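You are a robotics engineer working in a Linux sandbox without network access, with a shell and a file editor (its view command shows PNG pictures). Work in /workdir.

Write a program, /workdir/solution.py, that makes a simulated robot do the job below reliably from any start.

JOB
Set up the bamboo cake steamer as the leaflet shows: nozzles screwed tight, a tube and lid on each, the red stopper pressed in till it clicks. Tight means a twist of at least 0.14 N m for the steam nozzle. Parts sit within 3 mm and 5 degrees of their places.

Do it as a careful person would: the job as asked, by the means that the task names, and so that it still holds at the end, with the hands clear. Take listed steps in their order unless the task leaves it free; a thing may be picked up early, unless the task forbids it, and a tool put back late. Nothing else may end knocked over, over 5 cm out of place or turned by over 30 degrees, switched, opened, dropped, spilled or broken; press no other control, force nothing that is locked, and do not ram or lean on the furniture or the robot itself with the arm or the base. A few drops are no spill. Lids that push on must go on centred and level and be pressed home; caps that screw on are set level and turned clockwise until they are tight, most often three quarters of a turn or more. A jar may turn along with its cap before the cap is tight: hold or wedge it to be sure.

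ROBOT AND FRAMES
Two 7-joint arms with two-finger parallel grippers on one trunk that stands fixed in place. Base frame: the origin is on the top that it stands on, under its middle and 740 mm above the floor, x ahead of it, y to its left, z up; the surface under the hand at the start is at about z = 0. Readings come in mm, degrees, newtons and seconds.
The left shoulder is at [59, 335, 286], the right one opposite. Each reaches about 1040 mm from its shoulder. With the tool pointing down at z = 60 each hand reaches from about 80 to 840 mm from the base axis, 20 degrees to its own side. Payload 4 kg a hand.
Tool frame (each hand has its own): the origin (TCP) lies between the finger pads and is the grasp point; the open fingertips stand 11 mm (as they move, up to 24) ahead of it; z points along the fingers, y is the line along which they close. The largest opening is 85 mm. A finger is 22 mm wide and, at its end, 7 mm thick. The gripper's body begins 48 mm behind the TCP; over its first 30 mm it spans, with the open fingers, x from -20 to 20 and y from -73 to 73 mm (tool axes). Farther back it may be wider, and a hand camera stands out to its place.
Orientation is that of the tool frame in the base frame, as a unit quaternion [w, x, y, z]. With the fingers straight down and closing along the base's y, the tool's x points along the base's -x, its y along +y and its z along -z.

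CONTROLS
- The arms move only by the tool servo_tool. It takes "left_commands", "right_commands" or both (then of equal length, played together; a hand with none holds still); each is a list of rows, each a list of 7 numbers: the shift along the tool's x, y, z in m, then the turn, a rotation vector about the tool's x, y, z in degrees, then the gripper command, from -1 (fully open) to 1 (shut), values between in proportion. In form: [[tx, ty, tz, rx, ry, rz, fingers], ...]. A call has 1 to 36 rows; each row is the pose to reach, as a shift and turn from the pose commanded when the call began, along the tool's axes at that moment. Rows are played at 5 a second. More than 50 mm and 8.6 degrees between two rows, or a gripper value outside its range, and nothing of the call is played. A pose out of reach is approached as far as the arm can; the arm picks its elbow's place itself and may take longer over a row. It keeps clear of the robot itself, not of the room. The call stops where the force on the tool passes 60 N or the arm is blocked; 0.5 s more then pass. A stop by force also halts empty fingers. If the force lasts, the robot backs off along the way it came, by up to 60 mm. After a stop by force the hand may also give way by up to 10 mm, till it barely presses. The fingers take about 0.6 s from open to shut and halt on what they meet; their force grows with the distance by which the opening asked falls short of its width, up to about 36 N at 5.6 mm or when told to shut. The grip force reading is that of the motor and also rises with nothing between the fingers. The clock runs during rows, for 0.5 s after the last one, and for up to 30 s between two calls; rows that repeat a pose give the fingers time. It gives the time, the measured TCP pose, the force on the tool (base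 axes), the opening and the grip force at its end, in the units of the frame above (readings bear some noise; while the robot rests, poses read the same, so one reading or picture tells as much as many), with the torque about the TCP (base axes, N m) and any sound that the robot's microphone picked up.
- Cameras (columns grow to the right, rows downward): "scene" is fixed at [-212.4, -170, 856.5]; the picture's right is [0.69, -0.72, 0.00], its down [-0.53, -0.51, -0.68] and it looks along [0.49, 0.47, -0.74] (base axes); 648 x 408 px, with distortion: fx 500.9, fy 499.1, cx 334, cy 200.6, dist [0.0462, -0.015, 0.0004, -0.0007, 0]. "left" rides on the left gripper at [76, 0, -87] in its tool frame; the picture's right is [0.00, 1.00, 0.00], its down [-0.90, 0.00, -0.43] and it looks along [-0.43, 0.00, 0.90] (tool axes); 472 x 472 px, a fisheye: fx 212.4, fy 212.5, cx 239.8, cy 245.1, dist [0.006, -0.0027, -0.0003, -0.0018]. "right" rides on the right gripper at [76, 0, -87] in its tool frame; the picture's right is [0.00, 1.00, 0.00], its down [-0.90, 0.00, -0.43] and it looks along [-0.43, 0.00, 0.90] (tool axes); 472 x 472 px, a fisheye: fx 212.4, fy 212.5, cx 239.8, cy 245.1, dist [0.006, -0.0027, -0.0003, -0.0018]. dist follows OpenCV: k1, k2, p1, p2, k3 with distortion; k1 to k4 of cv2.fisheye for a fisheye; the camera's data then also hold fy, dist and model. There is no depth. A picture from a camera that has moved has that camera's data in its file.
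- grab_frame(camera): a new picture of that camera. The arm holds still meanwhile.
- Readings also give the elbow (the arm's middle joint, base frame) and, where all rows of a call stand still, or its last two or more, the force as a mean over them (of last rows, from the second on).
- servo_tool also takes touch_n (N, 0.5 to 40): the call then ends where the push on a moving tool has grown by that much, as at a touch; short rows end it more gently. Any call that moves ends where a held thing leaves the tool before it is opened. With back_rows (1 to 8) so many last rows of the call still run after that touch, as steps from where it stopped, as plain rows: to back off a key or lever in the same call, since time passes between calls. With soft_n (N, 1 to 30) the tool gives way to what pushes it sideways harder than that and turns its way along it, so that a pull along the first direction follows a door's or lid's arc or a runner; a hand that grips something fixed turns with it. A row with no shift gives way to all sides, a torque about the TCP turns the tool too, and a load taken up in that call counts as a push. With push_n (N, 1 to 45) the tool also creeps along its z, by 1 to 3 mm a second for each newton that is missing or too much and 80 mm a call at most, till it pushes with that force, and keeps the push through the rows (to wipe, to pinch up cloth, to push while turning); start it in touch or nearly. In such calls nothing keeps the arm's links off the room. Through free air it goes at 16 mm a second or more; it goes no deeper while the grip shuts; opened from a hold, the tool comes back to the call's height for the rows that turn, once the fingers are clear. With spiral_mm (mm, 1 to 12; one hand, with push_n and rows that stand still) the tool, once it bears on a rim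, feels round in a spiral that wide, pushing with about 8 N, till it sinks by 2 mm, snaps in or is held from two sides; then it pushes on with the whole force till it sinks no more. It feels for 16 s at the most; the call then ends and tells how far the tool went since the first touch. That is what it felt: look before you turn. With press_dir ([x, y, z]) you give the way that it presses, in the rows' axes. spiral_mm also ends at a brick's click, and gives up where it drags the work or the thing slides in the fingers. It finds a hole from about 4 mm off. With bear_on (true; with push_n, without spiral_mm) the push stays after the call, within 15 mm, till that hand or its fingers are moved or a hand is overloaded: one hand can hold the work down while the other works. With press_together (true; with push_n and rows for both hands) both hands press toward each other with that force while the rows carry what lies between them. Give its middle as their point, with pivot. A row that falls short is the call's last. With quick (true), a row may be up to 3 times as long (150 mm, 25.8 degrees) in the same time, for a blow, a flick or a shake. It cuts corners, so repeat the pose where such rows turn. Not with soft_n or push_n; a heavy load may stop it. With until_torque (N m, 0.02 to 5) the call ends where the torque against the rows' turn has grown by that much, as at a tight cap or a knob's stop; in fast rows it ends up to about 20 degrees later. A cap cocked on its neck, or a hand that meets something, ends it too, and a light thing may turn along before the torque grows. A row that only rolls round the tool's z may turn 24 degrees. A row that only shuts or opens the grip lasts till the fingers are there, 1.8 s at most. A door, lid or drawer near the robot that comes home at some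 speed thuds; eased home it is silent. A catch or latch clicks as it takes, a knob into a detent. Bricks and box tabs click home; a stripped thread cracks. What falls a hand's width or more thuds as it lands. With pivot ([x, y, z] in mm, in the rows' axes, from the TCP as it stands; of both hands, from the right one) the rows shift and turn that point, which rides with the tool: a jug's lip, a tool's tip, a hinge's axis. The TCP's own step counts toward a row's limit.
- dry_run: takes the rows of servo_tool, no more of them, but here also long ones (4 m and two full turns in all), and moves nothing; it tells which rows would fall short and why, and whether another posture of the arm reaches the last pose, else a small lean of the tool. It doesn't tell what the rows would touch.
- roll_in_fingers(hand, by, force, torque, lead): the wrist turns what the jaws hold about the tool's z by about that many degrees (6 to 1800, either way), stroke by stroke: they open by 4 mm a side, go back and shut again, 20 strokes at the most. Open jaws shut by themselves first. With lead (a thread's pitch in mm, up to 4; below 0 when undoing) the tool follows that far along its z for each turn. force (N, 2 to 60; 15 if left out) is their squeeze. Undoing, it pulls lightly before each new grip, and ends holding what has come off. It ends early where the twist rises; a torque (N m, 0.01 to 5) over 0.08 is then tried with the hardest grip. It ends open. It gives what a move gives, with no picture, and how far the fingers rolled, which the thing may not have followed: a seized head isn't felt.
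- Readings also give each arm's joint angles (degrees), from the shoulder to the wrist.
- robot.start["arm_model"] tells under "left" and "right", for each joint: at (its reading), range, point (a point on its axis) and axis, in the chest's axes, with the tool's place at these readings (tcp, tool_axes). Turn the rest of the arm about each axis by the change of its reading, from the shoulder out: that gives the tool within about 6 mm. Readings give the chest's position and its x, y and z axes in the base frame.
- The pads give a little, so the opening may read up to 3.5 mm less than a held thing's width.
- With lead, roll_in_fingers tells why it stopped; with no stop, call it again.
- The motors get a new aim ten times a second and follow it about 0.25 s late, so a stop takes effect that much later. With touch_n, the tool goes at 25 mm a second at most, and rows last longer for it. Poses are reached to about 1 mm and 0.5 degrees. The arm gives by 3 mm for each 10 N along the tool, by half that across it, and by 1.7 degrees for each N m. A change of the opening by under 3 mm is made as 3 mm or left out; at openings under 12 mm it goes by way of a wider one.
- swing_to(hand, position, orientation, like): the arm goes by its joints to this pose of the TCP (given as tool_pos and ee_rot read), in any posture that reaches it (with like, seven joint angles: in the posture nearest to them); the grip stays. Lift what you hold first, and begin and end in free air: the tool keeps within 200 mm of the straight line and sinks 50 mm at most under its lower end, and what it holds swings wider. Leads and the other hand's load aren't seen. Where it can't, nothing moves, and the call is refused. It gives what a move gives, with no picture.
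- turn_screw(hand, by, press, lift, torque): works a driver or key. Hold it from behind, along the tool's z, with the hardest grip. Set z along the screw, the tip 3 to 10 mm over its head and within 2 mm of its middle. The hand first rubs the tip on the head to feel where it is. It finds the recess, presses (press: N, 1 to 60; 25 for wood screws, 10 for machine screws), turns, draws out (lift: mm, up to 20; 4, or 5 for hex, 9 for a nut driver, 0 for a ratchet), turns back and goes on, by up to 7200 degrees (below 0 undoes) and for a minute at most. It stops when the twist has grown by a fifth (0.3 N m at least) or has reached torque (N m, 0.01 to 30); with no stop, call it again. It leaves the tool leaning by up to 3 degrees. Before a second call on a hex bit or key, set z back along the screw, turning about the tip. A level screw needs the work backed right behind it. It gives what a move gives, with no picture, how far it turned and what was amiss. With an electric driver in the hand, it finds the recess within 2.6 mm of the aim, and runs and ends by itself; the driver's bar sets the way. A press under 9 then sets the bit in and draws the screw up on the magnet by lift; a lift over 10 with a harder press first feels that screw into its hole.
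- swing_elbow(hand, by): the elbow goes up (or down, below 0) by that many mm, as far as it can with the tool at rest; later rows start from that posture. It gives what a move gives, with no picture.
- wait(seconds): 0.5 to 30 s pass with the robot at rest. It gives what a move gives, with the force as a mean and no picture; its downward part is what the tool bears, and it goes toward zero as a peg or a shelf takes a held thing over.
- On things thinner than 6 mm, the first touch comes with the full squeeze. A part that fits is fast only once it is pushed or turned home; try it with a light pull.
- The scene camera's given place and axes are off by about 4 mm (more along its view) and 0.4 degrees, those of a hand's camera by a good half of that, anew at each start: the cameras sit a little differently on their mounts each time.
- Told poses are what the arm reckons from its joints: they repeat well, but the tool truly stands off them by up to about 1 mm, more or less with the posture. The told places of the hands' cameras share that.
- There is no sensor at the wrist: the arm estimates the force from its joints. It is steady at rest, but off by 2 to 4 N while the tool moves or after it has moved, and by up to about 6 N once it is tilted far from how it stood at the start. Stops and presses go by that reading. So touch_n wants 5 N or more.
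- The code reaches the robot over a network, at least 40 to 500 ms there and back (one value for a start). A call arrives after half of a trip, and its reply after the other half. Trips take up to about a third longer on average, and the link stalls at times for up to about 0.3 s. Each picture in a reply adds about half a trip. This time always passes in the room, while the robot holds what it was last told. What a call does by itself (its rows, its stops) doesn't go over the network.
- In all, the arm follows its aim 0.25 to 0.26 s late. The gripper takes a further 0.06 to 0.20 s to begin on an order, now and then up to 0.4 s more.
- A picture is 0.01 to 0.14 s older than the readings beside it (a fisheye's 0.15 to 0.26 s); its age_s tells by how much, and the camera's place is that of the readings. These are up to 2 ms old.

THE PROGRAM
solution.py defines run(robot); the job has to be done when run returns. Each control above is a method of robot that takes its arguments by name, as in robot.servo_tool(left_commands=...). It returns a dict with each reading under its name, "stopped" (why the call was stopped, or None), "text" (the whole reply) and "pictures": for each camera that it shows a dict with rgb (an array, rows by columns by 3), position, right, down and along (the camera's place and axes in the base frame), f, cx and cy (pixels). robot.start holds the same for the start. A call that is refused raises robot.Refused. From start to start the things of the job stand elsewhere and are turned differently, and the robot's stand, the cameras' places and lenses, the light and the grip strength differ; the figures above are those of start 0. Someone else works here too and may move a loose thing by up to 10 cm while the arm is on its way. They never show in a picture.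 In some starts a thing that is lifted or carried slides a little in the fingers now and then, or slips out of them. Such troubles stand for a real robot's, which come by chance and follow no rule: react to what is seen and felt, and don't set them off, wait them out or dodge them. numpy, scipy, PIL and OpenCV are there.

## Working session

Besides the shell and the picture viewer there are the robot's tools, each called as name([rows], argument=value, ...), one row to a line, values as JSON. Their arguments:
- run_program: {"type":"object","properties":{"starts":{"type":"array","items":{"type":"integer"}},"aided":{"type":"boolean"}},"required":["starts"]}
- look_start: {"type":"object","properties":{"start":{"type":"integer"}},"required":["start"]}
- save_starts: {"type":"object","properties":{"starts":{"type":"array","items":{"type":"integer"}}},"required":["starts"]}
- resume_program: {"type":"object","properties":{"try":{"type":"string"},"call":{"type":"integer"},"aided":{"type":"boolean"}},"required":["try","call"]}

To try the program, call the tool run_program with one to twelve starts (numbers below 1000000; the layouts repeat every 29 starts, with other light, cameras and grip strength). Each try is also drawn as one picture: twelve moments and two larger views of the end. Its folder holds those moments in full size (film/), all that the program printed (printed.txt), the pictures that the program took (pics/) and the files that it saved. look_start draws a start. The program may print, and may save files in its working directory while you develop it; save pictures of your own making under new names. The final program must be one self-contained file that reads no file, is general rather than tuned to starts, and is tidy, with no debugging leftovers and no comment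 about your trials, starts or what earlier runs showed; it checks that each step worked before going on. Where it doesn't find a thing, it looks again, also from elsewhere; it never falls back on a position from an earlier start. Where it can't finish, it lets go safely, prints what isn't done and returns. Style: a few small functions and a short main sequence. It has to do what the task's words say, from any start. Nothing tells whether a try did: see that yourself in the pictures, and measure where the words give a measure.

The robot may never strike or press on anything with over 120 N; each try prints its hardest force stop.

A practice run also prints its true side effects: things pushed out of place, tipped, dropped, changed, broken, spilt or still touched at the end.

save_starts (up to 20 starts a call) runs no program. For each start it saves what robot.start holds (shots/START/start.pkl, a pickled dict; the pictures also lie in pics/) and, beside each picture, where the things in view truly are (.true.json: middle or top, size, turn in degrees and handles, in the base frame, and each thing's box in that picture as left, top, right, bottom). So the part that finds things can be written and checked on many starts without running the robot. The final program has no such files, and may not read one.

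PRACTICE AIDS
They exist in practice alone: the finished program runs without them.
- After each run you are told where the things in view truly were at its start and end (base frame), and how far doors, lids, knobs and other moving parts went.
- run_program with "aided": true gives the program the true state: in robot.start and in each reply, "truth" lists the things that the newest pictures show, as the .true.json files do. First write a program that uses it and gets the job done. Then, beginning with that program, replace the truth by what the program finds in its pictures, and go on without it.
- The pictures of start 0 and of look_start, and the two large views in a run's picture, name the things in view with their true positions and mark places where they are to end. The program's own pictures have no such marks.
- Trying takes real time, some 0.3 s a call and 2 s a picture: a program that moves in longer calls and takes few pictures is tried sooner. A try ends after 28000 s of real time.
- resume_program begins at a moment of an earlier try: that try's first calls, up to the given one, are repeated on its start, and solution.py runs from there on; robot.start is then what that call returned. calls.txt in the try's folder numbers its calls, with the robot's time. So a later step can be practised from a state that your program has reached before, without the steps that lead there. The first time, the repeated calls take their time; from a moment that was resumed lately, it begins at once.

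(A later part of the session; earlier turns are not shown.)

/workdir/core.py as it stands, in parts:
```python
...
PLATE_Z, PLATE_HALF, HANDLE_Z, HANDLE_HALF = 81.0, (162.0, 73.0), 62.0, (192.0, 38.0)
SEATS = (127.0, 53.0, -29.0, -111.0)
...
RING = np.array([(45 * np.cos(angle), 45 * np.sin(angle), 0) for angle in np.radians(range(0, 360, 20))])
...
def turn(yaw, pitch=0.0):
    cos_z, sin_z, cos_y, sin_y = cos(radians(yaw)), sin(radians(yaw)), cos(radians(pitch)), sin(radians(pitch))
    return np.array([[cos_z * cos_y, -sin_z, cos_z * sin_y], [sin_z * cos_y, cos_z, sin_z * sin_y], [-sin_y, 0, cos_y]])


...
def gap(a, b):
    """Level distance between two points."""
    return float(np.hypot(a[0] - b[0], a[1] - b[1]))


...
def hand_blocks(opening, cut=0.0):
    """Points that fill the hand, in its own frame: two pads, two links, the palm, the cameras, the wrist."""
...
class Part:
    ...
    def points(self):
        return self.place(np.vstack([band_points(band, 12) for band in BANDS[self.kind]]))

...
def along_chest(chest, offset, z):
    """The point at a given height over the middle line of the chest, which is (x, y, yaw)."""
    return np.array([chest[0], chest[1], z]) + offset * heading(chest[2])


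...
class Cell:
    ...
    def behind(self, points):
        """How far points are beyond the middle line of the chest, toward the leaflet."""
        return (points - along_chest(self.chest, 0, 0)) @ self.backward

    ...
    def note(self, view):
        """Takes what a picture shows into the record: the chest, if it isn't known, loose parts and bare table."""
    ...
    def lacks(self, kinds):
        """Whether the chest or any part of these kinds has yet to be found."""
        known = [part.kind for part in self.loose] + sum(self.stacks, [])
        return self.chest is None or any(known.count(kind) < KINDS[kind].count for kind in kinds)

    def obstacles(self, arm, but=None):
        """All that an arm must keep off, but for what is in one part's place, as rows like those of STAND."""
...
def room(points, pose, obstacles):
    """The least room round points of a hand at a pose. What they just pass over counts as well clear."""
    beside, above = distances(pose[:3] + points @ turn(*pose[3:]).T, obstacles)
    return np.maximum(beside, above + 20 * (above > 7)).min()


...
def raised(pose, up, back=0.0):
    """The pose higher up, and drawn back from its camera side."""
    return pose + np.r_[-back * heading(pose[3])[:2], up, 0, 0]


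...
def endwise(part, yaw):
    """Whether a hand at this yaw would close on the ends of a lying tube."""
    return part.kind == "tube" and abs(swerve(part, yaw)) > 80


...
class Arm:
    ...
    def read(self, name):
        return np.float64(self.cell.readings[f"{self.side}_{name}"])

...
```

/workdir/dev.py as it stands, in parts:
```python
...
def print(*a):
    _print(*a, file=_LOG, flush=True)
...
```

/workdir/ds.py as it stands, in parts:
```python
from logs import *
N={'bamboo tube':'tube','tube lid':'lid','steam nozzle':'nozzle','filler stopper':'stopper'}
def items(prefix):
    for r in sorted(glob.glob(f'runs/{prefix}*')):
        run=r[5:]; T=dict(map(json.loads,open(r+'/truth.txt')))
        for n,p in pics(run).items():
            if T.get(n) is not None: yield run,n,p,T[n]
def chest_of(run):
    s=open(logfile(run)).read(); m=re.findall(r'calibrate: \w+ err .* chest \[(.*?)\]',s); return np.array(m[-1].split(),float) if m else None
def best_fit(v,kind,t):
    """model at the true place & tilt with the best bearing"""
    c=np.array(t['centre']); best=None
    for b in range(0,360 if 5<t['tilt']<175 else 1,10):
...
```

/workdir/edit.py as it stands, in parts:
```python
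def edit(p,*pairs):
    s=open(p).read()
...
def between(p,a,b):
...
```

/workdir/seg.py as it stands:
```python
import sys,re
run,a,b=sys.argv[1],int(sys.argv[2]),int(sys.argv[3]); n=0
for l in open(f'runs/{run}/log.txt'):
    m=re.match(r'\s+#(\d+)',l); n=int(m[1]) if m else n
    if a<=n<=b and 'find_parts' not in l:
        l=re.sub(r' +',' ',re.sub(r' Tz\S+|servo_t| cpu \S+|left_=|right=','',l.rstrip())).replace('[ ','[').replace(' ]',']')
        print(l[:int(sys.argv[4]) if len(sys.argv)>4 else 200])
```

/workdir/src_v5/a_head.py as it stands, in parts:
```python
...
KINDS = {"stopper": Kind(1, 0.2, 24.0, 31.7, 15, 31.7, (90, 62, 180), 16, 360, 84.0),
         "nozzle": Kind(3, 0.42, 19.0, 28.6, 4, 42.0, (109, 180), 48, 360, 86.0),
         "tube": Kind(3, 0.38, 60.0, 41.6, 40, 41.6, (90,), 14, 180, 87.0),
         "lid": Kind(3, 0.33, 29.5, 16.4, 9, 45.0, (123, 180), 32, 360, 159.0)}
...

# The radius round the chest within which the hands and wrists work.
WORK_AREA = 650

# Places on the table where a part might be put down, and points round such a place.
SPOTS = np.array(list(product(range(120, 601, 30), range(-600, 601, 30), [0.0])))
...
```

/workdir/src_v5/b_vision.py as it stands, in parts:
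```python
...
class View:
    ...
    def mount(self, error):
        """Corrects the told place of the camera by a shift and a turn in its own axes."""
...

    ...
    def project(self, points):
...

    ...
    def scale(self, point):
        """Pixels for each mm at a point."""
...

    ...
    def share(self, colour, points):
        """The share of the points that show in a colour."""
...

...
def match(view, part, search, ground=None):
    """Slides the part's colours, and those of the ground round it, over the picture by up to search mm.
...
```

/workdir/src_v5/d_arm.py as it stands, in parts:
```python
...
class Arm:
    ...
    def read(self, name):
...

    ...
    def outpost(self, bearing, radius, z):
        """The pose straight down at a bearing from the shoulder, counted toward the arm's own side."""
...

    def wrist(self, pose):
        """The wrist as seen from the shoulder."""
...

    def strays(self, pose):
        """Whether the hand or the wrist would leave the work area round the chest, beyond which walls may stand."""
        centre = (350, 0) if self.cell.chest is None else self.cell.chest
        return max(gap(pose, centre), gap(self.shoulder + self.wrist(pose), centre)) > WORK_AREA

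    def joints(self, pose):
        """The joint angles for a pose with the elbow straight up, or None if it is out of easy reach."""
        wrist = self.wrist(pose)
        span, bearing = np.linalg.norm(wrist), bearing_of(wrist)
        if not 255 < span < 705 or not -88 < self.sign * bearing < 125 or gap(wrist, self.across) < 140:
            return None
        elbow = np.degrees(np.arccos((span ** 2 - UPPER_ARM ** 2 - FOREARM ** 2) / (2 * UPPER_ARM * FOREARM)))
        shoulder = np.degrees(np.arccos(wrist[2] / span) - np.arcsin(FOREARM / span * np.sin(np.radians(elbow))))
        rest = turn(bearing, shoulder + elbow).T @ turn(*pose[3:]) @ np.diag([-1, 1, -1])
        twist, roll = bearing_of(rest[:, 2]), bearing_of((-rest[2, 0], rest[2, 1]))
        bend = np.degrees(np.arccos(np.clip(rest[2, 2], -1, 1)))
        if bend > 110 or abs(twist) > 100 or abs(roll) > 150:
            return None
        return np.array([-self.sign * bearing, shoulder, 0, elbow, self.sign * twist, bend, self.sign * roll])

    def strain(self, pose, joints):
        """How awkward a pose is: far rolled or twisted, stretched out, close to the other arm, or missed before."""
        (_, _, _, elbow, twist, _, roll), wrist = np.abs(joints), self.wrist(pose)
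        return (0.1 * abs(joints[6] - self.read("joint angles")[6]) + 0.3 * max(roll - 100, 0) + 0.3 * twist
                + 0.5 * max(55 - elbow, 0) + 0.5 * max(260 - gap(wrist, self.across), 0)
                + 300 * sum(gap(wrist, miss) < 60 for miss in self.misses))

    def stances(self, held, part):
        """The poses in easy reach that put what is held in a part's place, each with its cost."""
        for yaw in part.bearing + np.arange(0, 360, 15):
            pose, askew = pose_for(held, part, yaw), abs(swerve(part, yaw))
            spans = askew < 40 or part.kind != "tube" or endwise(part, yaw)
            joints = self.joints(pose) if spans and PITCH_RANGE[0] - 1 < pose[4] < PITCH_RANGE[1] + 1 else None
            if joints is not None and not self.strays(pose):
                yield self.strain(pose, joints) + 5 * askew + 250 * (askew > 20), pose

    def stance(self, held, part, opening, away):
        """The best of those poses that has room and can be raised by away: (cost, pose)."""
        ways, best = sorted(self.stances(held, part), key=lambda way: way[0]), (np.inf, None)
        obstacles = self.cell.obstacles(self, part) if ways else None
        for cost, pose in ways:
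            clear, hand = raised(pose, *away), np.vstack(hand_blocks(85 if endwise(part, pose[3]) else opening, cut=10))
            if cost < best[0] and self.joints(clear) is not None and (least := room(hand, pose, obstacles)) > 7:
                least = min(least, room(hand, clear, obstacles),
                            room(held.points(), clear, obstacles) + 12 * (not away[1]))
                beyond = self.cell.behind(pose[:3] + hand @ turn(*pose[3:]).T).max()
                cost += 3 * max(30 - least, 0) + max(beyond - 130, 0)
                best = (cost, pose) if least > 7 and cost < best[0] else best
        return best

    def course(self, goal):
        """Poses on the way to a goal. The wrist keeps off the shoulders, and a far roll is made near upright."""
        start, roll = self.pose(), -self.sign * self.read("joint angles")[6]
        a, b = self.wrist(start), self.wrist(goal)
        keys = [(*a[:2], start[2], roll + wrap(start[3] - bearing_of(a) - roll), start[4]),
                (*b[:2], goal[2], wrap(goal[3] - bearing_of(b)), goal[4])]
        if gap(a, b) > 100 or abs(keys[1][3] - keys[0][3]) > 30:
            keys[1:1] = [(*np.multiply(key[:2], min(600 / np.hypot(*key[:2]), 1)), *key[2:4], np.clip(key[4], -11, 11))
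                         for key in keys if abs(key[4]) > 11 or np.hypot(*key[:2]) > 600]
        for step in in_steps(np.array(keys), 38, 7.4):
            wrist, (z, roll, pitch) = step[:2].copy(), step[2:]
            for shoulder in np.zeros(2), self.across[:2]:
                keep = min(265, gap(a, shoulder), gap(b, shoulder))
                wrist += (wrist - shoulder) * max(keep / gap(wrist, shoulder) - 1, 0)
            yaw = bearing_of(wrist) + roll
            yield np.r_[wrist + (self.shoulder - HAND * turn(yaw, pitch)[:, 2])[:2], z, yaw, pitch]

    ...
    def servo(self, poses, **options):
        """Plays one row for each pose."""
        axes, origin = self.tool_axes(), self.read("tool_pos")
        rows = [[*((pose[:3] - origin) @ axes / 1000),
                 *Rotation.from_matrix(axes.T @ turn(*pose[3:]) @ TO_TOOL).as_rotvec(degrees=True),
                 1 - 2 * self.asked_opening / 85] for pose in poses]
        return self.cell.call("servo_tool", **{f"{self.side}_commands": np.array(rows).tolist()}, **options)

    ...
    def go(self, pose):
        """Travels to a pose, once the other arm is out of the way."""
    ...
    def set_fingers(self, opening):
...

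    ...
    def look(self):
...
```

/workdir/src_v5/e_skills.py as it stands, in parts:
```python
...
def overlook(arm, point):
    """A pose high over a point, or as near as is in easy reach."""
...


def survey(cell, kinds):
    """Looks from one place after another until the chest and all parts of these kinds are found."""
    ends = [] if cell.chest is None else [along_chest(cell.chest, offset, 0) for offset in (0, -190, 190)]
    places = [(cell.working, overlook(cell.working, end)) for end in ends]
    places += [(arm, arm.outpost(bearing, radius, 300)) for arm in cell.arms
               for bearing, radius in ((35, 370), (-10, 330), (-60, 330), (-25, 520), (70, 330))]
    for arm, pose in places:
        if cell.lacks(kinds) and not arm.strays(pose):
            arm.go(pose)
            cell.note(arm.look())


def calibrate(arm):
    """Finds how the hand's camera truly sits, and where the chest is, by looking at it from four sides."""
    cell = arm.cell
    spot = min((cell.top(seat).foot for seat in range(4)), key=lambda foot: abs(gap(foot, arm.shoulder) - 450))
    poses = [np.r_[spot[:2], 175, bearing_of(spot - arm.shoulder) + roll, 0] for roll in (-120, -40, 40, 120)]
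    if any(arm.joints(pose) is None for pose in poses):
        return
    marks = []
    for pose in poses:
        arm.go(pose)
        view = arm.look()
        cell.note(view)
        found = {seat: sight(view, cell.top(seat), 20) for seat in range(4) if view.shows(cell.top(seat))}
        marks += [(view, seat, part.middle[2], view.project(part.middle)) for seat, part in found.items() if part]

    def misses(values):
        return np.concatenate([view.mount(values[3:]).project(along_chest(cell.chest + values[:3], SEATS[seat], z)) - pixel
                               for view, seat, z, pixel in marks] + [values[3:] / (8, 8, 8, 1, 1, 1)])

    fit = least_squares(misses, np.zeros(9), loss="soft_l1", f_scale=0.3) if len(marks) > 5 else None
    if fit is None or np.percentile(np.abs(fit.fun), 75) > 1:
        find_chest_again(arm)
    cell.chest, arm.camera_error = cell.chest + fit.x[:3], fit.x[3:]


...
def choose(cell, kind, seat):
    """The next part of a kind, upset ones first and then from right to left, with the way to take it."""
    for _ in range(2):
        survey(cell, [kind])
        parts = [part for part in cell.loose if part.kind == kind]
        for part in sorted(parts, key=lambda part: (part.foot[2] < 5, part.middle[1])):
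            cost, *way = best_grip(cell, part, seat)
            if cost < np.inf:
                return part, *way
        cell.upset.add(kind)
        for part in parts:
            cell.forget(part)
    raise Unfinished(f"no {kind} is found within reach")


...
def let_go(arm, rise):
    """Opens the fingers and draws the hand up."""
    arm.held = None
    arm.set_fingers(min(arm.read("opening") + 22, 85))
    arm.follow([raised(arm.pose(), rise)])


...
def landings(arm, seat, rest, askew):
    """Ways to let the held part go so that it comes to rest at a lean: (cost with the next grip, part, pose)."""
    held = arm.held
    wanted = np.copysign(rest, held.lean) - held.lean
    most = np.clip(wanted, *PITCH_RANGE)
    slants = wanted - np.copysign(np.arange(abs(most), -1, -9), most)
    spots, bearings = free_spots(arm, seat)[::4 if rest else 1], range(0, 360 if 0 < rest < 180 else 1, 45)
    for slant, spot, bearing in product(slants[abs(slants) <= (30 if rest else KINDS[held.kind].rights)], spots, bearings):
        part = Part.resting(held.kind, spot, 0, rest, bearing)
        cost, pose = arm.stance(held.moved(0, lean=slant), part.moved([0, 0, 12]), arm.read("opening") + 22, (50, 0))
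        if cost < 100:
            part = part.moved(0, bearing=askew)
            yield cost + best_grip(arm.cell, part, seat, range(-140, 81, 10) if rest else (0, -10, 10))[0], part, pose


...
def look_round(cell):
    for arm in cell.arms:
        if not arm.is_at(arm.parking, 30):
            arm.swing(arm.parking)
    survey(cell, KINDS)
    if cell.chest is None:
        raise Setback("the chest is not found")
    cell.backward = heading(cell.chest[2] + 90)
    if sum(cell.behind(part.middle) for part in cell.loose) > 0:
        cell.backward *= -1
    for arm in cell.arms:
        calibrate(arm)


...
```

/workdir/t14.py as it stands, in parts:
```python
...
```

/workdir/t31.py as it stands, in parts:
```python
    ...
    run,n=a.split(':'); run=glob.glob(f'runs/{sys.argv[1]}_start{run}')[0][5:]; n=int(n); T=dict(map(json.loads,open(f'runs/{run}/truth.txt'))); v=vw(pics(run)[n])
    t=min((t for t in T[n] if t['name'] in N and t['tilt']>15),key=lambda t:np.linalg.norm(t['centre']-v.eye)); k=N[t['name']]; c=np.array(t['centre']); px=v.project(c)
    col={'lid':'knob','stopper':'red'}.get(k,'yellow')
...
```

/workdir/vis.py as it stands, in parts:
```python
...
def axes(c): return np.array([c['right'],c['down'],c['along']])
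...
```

View /workdir/o.png

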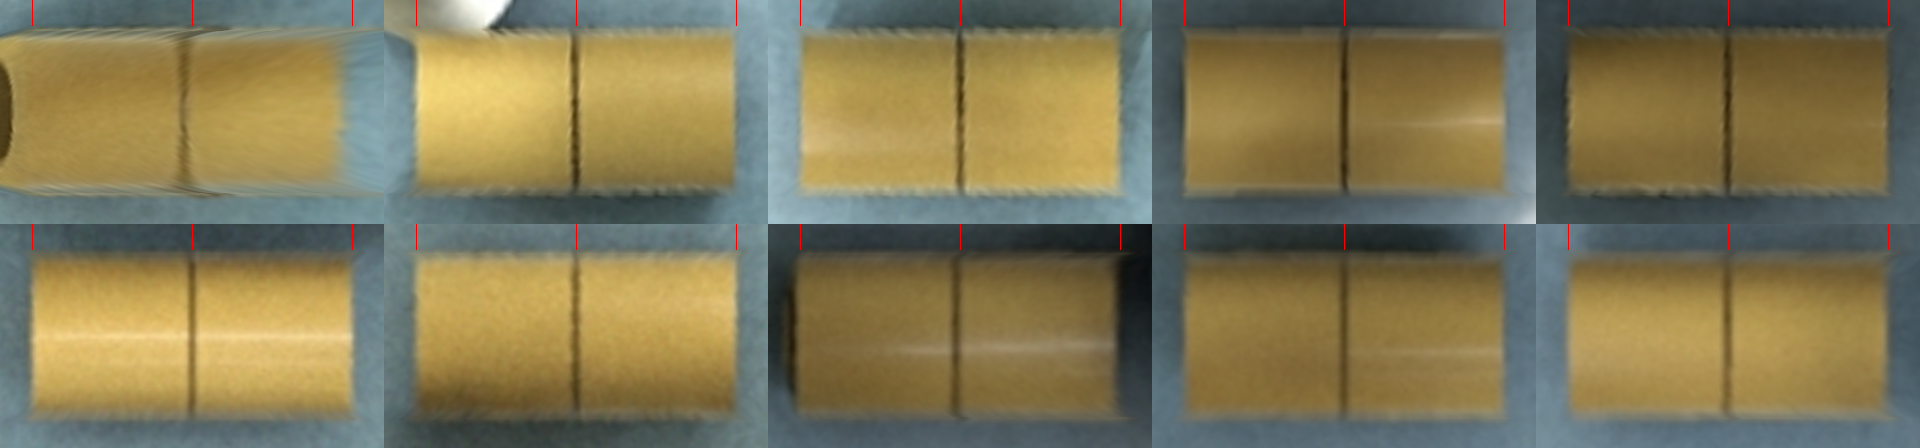

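```bash
cd /workdir && sed -i "s/t\['tilt'\]>15)/t['tilt']>15 and not (t['name']=='bamboo tube' and t['tilt']>170))/" t14.py t31.py && python3 t14.py 018 28:372 28:376 28:380 28:383 28:396 && python3 t31.py 018 28:372 28:376 28:380 28:383 28:396 | sed 's/np.float[0-9]*//g'; python3 seg.py 018_start28 400 449 130 | grep -v " [0-9.]* [lr] [0-9s]" | head -30
```

```text
372 lid [ 320. -147.   15.] eye [ 425.  -170.3  346.7] blobs [(23, (9.6), (0.49)), (19, (11.0), (0.56))] {123: [(0.18), (0.11), (0.14)], 180: [(0.09)]} fit s,q 0.33 0.53
376 lid [ 320. -147.   15.] eye [ 458.3 -130.6  396.7] blobs [(20, (5.1), (0.28)), (8, (7.6), (0.35))] {123: [(0.14), (0.13), (0.14)], 180: [(0.06)]} fit s,q 0.26 0.28
380 lid [ 320. -147.   15.] eye [481.   72.1 397.1] blobs [(27, (1.2), (0.5)), (11, (5.3), (0.5))] {123: [(0.11), (0.17), (0.19)], 180: [(0.06)]} fit s,q 0.35 0.52
383 lid [ 320. -147.   15.] eye [ 374.2 -220.6  394.9] blobs [(16, (7.6), (0.56)), (17, (6.1), (0.56))] {123: [(0.19), (0.2), (0.18)], 180: [(0.16)]} fit s,q 0.46 0.50
396 lid [ 320. -147.   15.] eye [ 423.7 -172.2  317.1] blobs [(20, (6.5), (0.37)), (9, (7.8), (0.5))] {123: [(0.15), (0.19), (0.1)], 180: [(0.03)]} fit s,q 0.33 0.33
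 #403 pic left ODD tube lid [320.0, -147.0, 15.0] tilt 123
== lid seat 2 clock 1015.2 real 1164
 choose: lid [223.7 281.2 17.] lean 0.0 b 7 right held lean 0 pose [223.7 281.2 41.5 82.2 0.]
 #410 pic right ODD tube lid [320.0, -147.0, 15.0] tilt 123
 sight lid at [225.8 282.6 17.] score 0.99 q 0.95 -> [-0. 0. 0.] (0.0, -6) true [225.0, 282.0, 17.0] tilt 0 z [0.0, 34.0]
 #415 pic right ODD tube lid [320.0, -147.0, 15.0] tilt 123
 sight tube at [425.1 -60.8 127.] score 0.99 q 0.76 -> [1.3 -0.1 0.] (0.0, -9) true [426.0, -61.0, 126.0] tilt 180 z [86.0, 166.0]
 slide: slid 0.6 values [0.6 1.1] q 0.81 held [0.1 0. -41.5] 0 model [378.7 -61.5 206.1] true [378.0, -61.0, 206.0] tilt 0 z [189.
 insert: True
 #422 pic right ODD tube lid [320.0, -147.0, 15.0] tilt 123
== lid seat 3 clock 1053.1 real 1198
 #425 pic right ODD tube lid [320.0, -147.0, 15.0] tilt 123
 #428 pic right ODD tube lid [320.0, -147.0, 15.0] tilt 123
 #431 pic right ODD tube lid [320.0, -147.0, 15.0] tilt 123
 #436 pic left ODD tube lid [320.0, -147.0, 15.0] tilt 123
fit lid 3 - no lid is found within reach
FAILED lid 3
 #440 pic left ODD tube lid [320.0, -147.0, 15.0] tilt 123
 #443 pic left ODD tube lid [320.0, -147.0, 15.0] tilt 123
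 #446 pic left ODD tube lid [320.0, -147.0, 15.0] tilt 123
calls 449 real 1238
```

View /workdir/o.png

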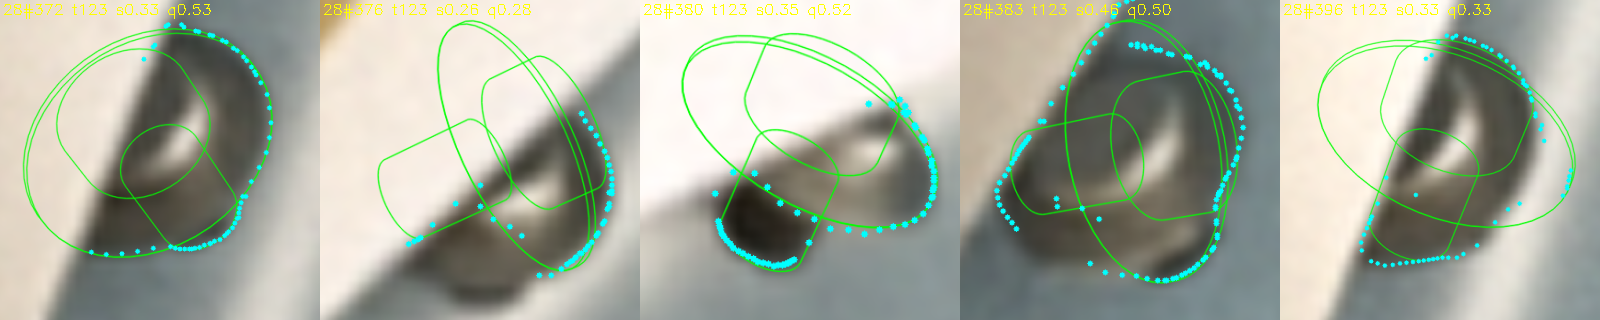

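```bash
cd /workdir && awk '/== lid seat 3/{f=1} f&&/pic|find_parts|fit /' runs/018_start28/log.txt | sed 's/np.float64//g; s/ODD.*//' | cut -c1-130 | head -14; echo; grep "find_parts" runs/018_start116/log.txt | grep -o "('stopper', [^)]*" | cut -c1-50 | head; grep -n "fit stopper" runs/018_start116/log.txt; python3 t31.py 018 28:431 28:436 | sed 's/np.float[0-9]*//g'
```

```text
  #425 pic right 
    find_parts: [] cpu 1.4
  #428 pic right 
    find_parts: [] cpu 1.4
  #431 pic right 
    find_parts: [] cpu 1.6
  #436 pic left 
    find_parts: [('lid', 417, 45, 123.0, (98.31332444565035))] cpu 1.4
fit lid 3 - no lid is found within reach
  #440 pic left 
  #443 pic left 
  #446 pic left 

('stopper', 198, 223
('stopper', 199, 228
('stopper', 199, 225
('stopper', 200, 232
('stopper', 198, 232
('stopper', 199, 229
('stopper', 202, 228
('stopper', 250, 105, 90.0, np.float64(311.9384543
('stopper', 250, 105, 90.0, np.float64(314.4878422
('stopper', 484, -411
74:fit stopper 0 - the stopper is not in the fingers
92:fit stopper 0 - the stopper is not in the fingers
168:fit stopper 0 - no stopper is found within reach
431 lid [ 320. -147.   15.] eye [ 468.6 -271.   398.9] blobs [(11, (3.9), (0.5)), (16, (4.1), (0.5))] {123: [(0.16), (0.16), (0.17)], 180: [(0.1)]} fit s,q 0.35 0.30
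436 lid [ 320. -147.   15.] eye [421.6 586.4 386.6] blobs [] {123: [(0.17), (0.27), (0.3)], 180: [(0.17)]} fit s,q 0.56 0.79
```

```bash
cd /workdir && python3 - <<'EOF'
from edit import *
p='src/d_arm.py'
edit(p,('1 - 2 * self.asked_opening / 85] for pose','max(1 - 2 * self.asked_opening / 85, -1)] for pose'),
(between(p,'        """Whether the hand or the wrist would leave','    def joints('),
'''        """Whether the hand or the wrist would be so far from the robot and the chest that a wall may be near."""
        areas = [((150, 0), 590)] + ([] if self.cell.chest is None else [(self.cell.chest, 650)])
        return any(all(gap(point, centre) > radius for centre, radius in areas)
                   for point in (pose, self.shoulder + self.wrist(pose)))

'''),
(between(p,'        return (0.1 * abs(joints[6]','    def stances('),
'''        return (0.1 * abs(joints[6] - self.read("joint angles")[6]) + 0.3 * max(roll - 100, 0) + 0.3 * twist
                + 0.5 * max(55 - elbow, 0) + 0.5 * max(260 - gap(wrist, self.across), 0)
                + max(-self.sign * pose[1] - 380, 0) + 300 * sum(gap(wrist, miss) < 60 for miss in self.misses))

'''),
(between(p,'        obstacles = self.cell.obstacles(self, part) if ways','    def course('),
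'''        obstacles, margin = self.cell.obstacles(self, part) if ways else None, 3 if part.lean else 7
        for cost, pose in ways:
            clear = raised(pose, *away)
            hand = np.vstack(hand_blocks(85 if endwise(part, pose[3]) else opening, cut=10))
            if cost < best[0] and self.joints(clear) is not None and (least := room(hand, pose, obstacles)) > margin:
                least = min(least, room(hand, clear, obstacles),
                            room(held.points(), clear, obstacles) + 12 * (not away[1]))
                beyond = self.cell.behind(pose[:3] + hand @ turn(*pose[3:]).T).max()
                cost += 3 * max(30 - least, 0) + 600 * (least < 7) + max(beyond - 130, 0)
                best = (cost, pose) if least > margin and cost < best[0] else best
        return best

'''))
edit('src/a_head.py',('''# The radius round the chest within which the hands and wrists work.
WORK_AREA = 650

''',''))
p='src/e_skills.py'
edit(p,(between(p,'def survey(','def calibrate('),
'''def outlooks(cell):
    """The places from which to search, each with its arm: over the chest, then all over the table."""
    ends = [] if cell.chest is None else [along_chest(cell.chest, offset, 0) for offset in (0, -190, 190)]
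    places = [(cell.working, overlook(cell.working, end)) for end in ends]
    return places + [(arm, arm.outpost(bearing, radius, 300)) for arm in cell.arms
                     for bearing, radius in ((35, 370), (-10, 330), (-60, 330), (-25, 520), (70, 330))]


def survey(cell, kinds, places):
    """Uses up one place after another until the chest and all parts of these kinds are found."""
    while places and cell.lacks(kinds):
        arm, pose = places.pop(0)
        if not arm.strays(pose):
            arm.go(pose)
            cell.note(arm.look())


'''),
('''    for _ in range(2):
        survey(cell, [kind])
''','''    places = outlooks(cell)
    for _ in range(len(places)):
        survey(cell, [kind], places)
'''),
('    survey(cell, KINDS)\n','    survey(cell, KINDS, outlooks(cell))\n'),
('arm.set_fingers(min(arm.read("opening") + 22, 85))','arm.set_fingers(arm.read("opening") + 22)'))
EOF
./build.sh; python3 t_plan.py | cut -c1-200 | grep -E "NO|\?\?|->"; (timeout 500 python3 t28.py 1 64 > /tmp/a.txt & timeout 500 python3 t28.py 3 80 > /tmp/b.txt; wait); cut -c1-250 /tmp/a.txt /tmp/b.txt
```

```text
0 mean 133 leaflet [273]  r10 l l-20->[240. 420.] l-10 r l l r10 l-10 l-30->[210. 210.] 1.1s
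1 mean 175 leaflet [233]  l r l r r l l-30->[240. 300.] l l r 1.0s
2 mean 176 leaflet [236]  l l l l-30->[240. 420.] r r10[184] l[92] l l l 1.0s
5 mean 230 leaflet [220]  l r10[72] r10[94] l r r-10[156] l r r l-20->[270. 360.] 0.9s
6 mean 207 leaflet [247]  r-10[105] l l l-10 r l-10 r10[169] r-40->[270. -90.] l l 0.9s
8 mean 103 leaflet [286]  r l-30->[ 180. -270.] l l r l l[86] r l l-30->[210. 330.] 1.1s
11 mean 142 leaflet [258]  r r l r l10 l l-10 r r-20->[ 300. -270.] l 1.0s
12 mean 167 leaflet [238]  l r r r-10[158] r10 l-10 l-30->[240. 360.] r l l 0.8s
20 mean 199 leaflet [231]  l r l r r l l-20->[270. 330.] l-10[161] l l 1.0s
22 mean 144 leaflet [246]  r-10[92] l r l r[102] l l-30->[270. 300.] l l10 l 1.0s
24 mean 140 leaflet [259]  r l l l r l-20->[210. 390.] l l l l 0.9s
25 mean 174 leaflet []  l-10 l l l-10 l l l l-20->[270. 300.] l l 1.1s
NOGRIP 2 nozzle 180 [302. 361.] b35 room 8
('stopper', 90) {2: 10}
('stopper', 62) {1: 6, 2: 3}
('stopper', 180) {3: 2, 2: 7}
('nozzle', 109) {1: 5, 2: 4}
('nozzle', 180) {2: 8, 'NOGRIP': 1}
('tube', 90) {2: 5, 1: 4}
('lid', 123) {1: 2, 2: 6, 3: 1}
worst cpu 5.640411528000001
NOGRIP 23 nozzle 109 [ 307. -431.] b170 room 11
('stopper', 90) {2: 8, 1: 4}
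('stopper', 62) {1: 6, 2: 6}
('stopper', 180) {2: 11, 3: 1}
('nozzle', 109) {2: 5, 1: 5, 'NOGRIP': 1}
('nozzle', 180) {2: 11}
('tube', 90) {1: 5, 2: 6}
('lid', 123) {3: 1, 2: 7, 1: 3}
worst cpu 5.393146698999999
```

```bash
cd /workdir && awk 'length>120{print FILENAME":"FNR": "$0}' src/*.py; python3 -m pyflakes solution.py 2>&1 | head; wc -l solution.py
```

```text
src/b_vision.py:299:             if (gap(spot, view.eye) < 1.6 * (view.eye[2] - PLATE_Z * up) and (up or view.share("table", spot + RING) > 0.3)
src/b_vision.py:327:             score = view.share("steel", centre + plate @ axes.T) ** 2 * (view.share("steel", centre + end @ axes.T) > 0.5)
src/e_skills.py:43:         return np.concatenate([view.mount(values[3:]).project(along_chest(cell.chest + values[:3], SEATS[seat], z)) - pixel
src/e_skills.py:188:     for slant, spot, bearing in product(slants[abs(slants) <= (30 if rest else KINDS[held.kind].rights)], spots, bearings):
python3.13: No module named pyflakes
1120 solution.py
```

```bash
cd /workdir && python3 - <<'EOF'
from edit import *
edit('src/b_vision.py',
('''            if (gap(spot, view.eye) < 1.6 * (view.eye[2] - PLATE_Z * up) and (up or view.share("table", spot + RING) > 0.3)
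                    and radius < size / view.scale(spot) < 28 and not taken[seed[1], seed[0]]):
''','''            near = gap(spot, view.eye) < 1.6 * (view.eye[2] - PLATE_Z * up)
            if (near and radius < size / view.scale(spot) < 28 and not taken[seed[1], seed[0]]
                    and (up or view.share("table", spot + RING) > 0.3)):
'''),
('''            score = view.share("steel", centre + plate @ axes.T) ** 2 * (view.share("steel", centre + end @ axes.T) > 0.5)
            score *= min(view.share("table", centre + beyond @ axes.T) / 0.25, 1)
''','''            score = view.share("steel", centre + plate @ axes.T) ** 2
            score *= view.share("steel", centre + end @ axes.T) > 0.5
            score *= min(view.share("table", centre + beyond @ axes.T) / 0.25, 1)
'''))
edit('src/e_skills.py',
('''        return np.concatenate([view.mount(values[3:]).project(along_chest(cell.chest + values[:3], SEATS[seat], z)) - pixel
                               for view, seat, z, pixel in marks] + [values[3:] / (8, 8, 8, 1, 1, 1)])
''','''        chest, error = cell.chest + values[:3], values[3:]
        return np.concatenate([view.mount(error).project(along_chest(chest, SEATS[seat], z)) - pixel
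                               for view, seat, z, pixel in marks] + [error / (8, 8, 8, 1, 1, 1)])
'''),
('''    for slant, spot, bearing in product(slants[abs(slants) <= (30 if rest else KINDS[held.kind].rights)], spots, bearings):
''','''    for slant, spot, bearing in product(slants, spots, bearings):
'''),
('''    spots, bearings = free_spots''','''    slants = slants[abs(slants) <= (30 if rest else KINDS[held.kind].rights)]
    spots, bearings = free_spots'''))
EOF
./build.sh dev.py; cat > chk.py <<'EOF'
import sys,glob,re
# natural-run digest: setbacks per start
for r in sorted(glob.glob(f'runs/{sys.argv[1]}*')):
    f=r+'/log.txt' if glob.glob(r+'/log.txt') else r+'/printed.txt'
    L=[l.strip() for l in open(f) if re.match(r'(fit|look_round|inspect|stand_back|Traceback|Not done|\w+Error)',l)]
    print(r[5:],'; '.join(l.replace('fit ','').replace('it needs a new grip','regrip').replace('is not in the fingers','lost') for l in L)[:300])
EOF
```

```text
(no output)
```

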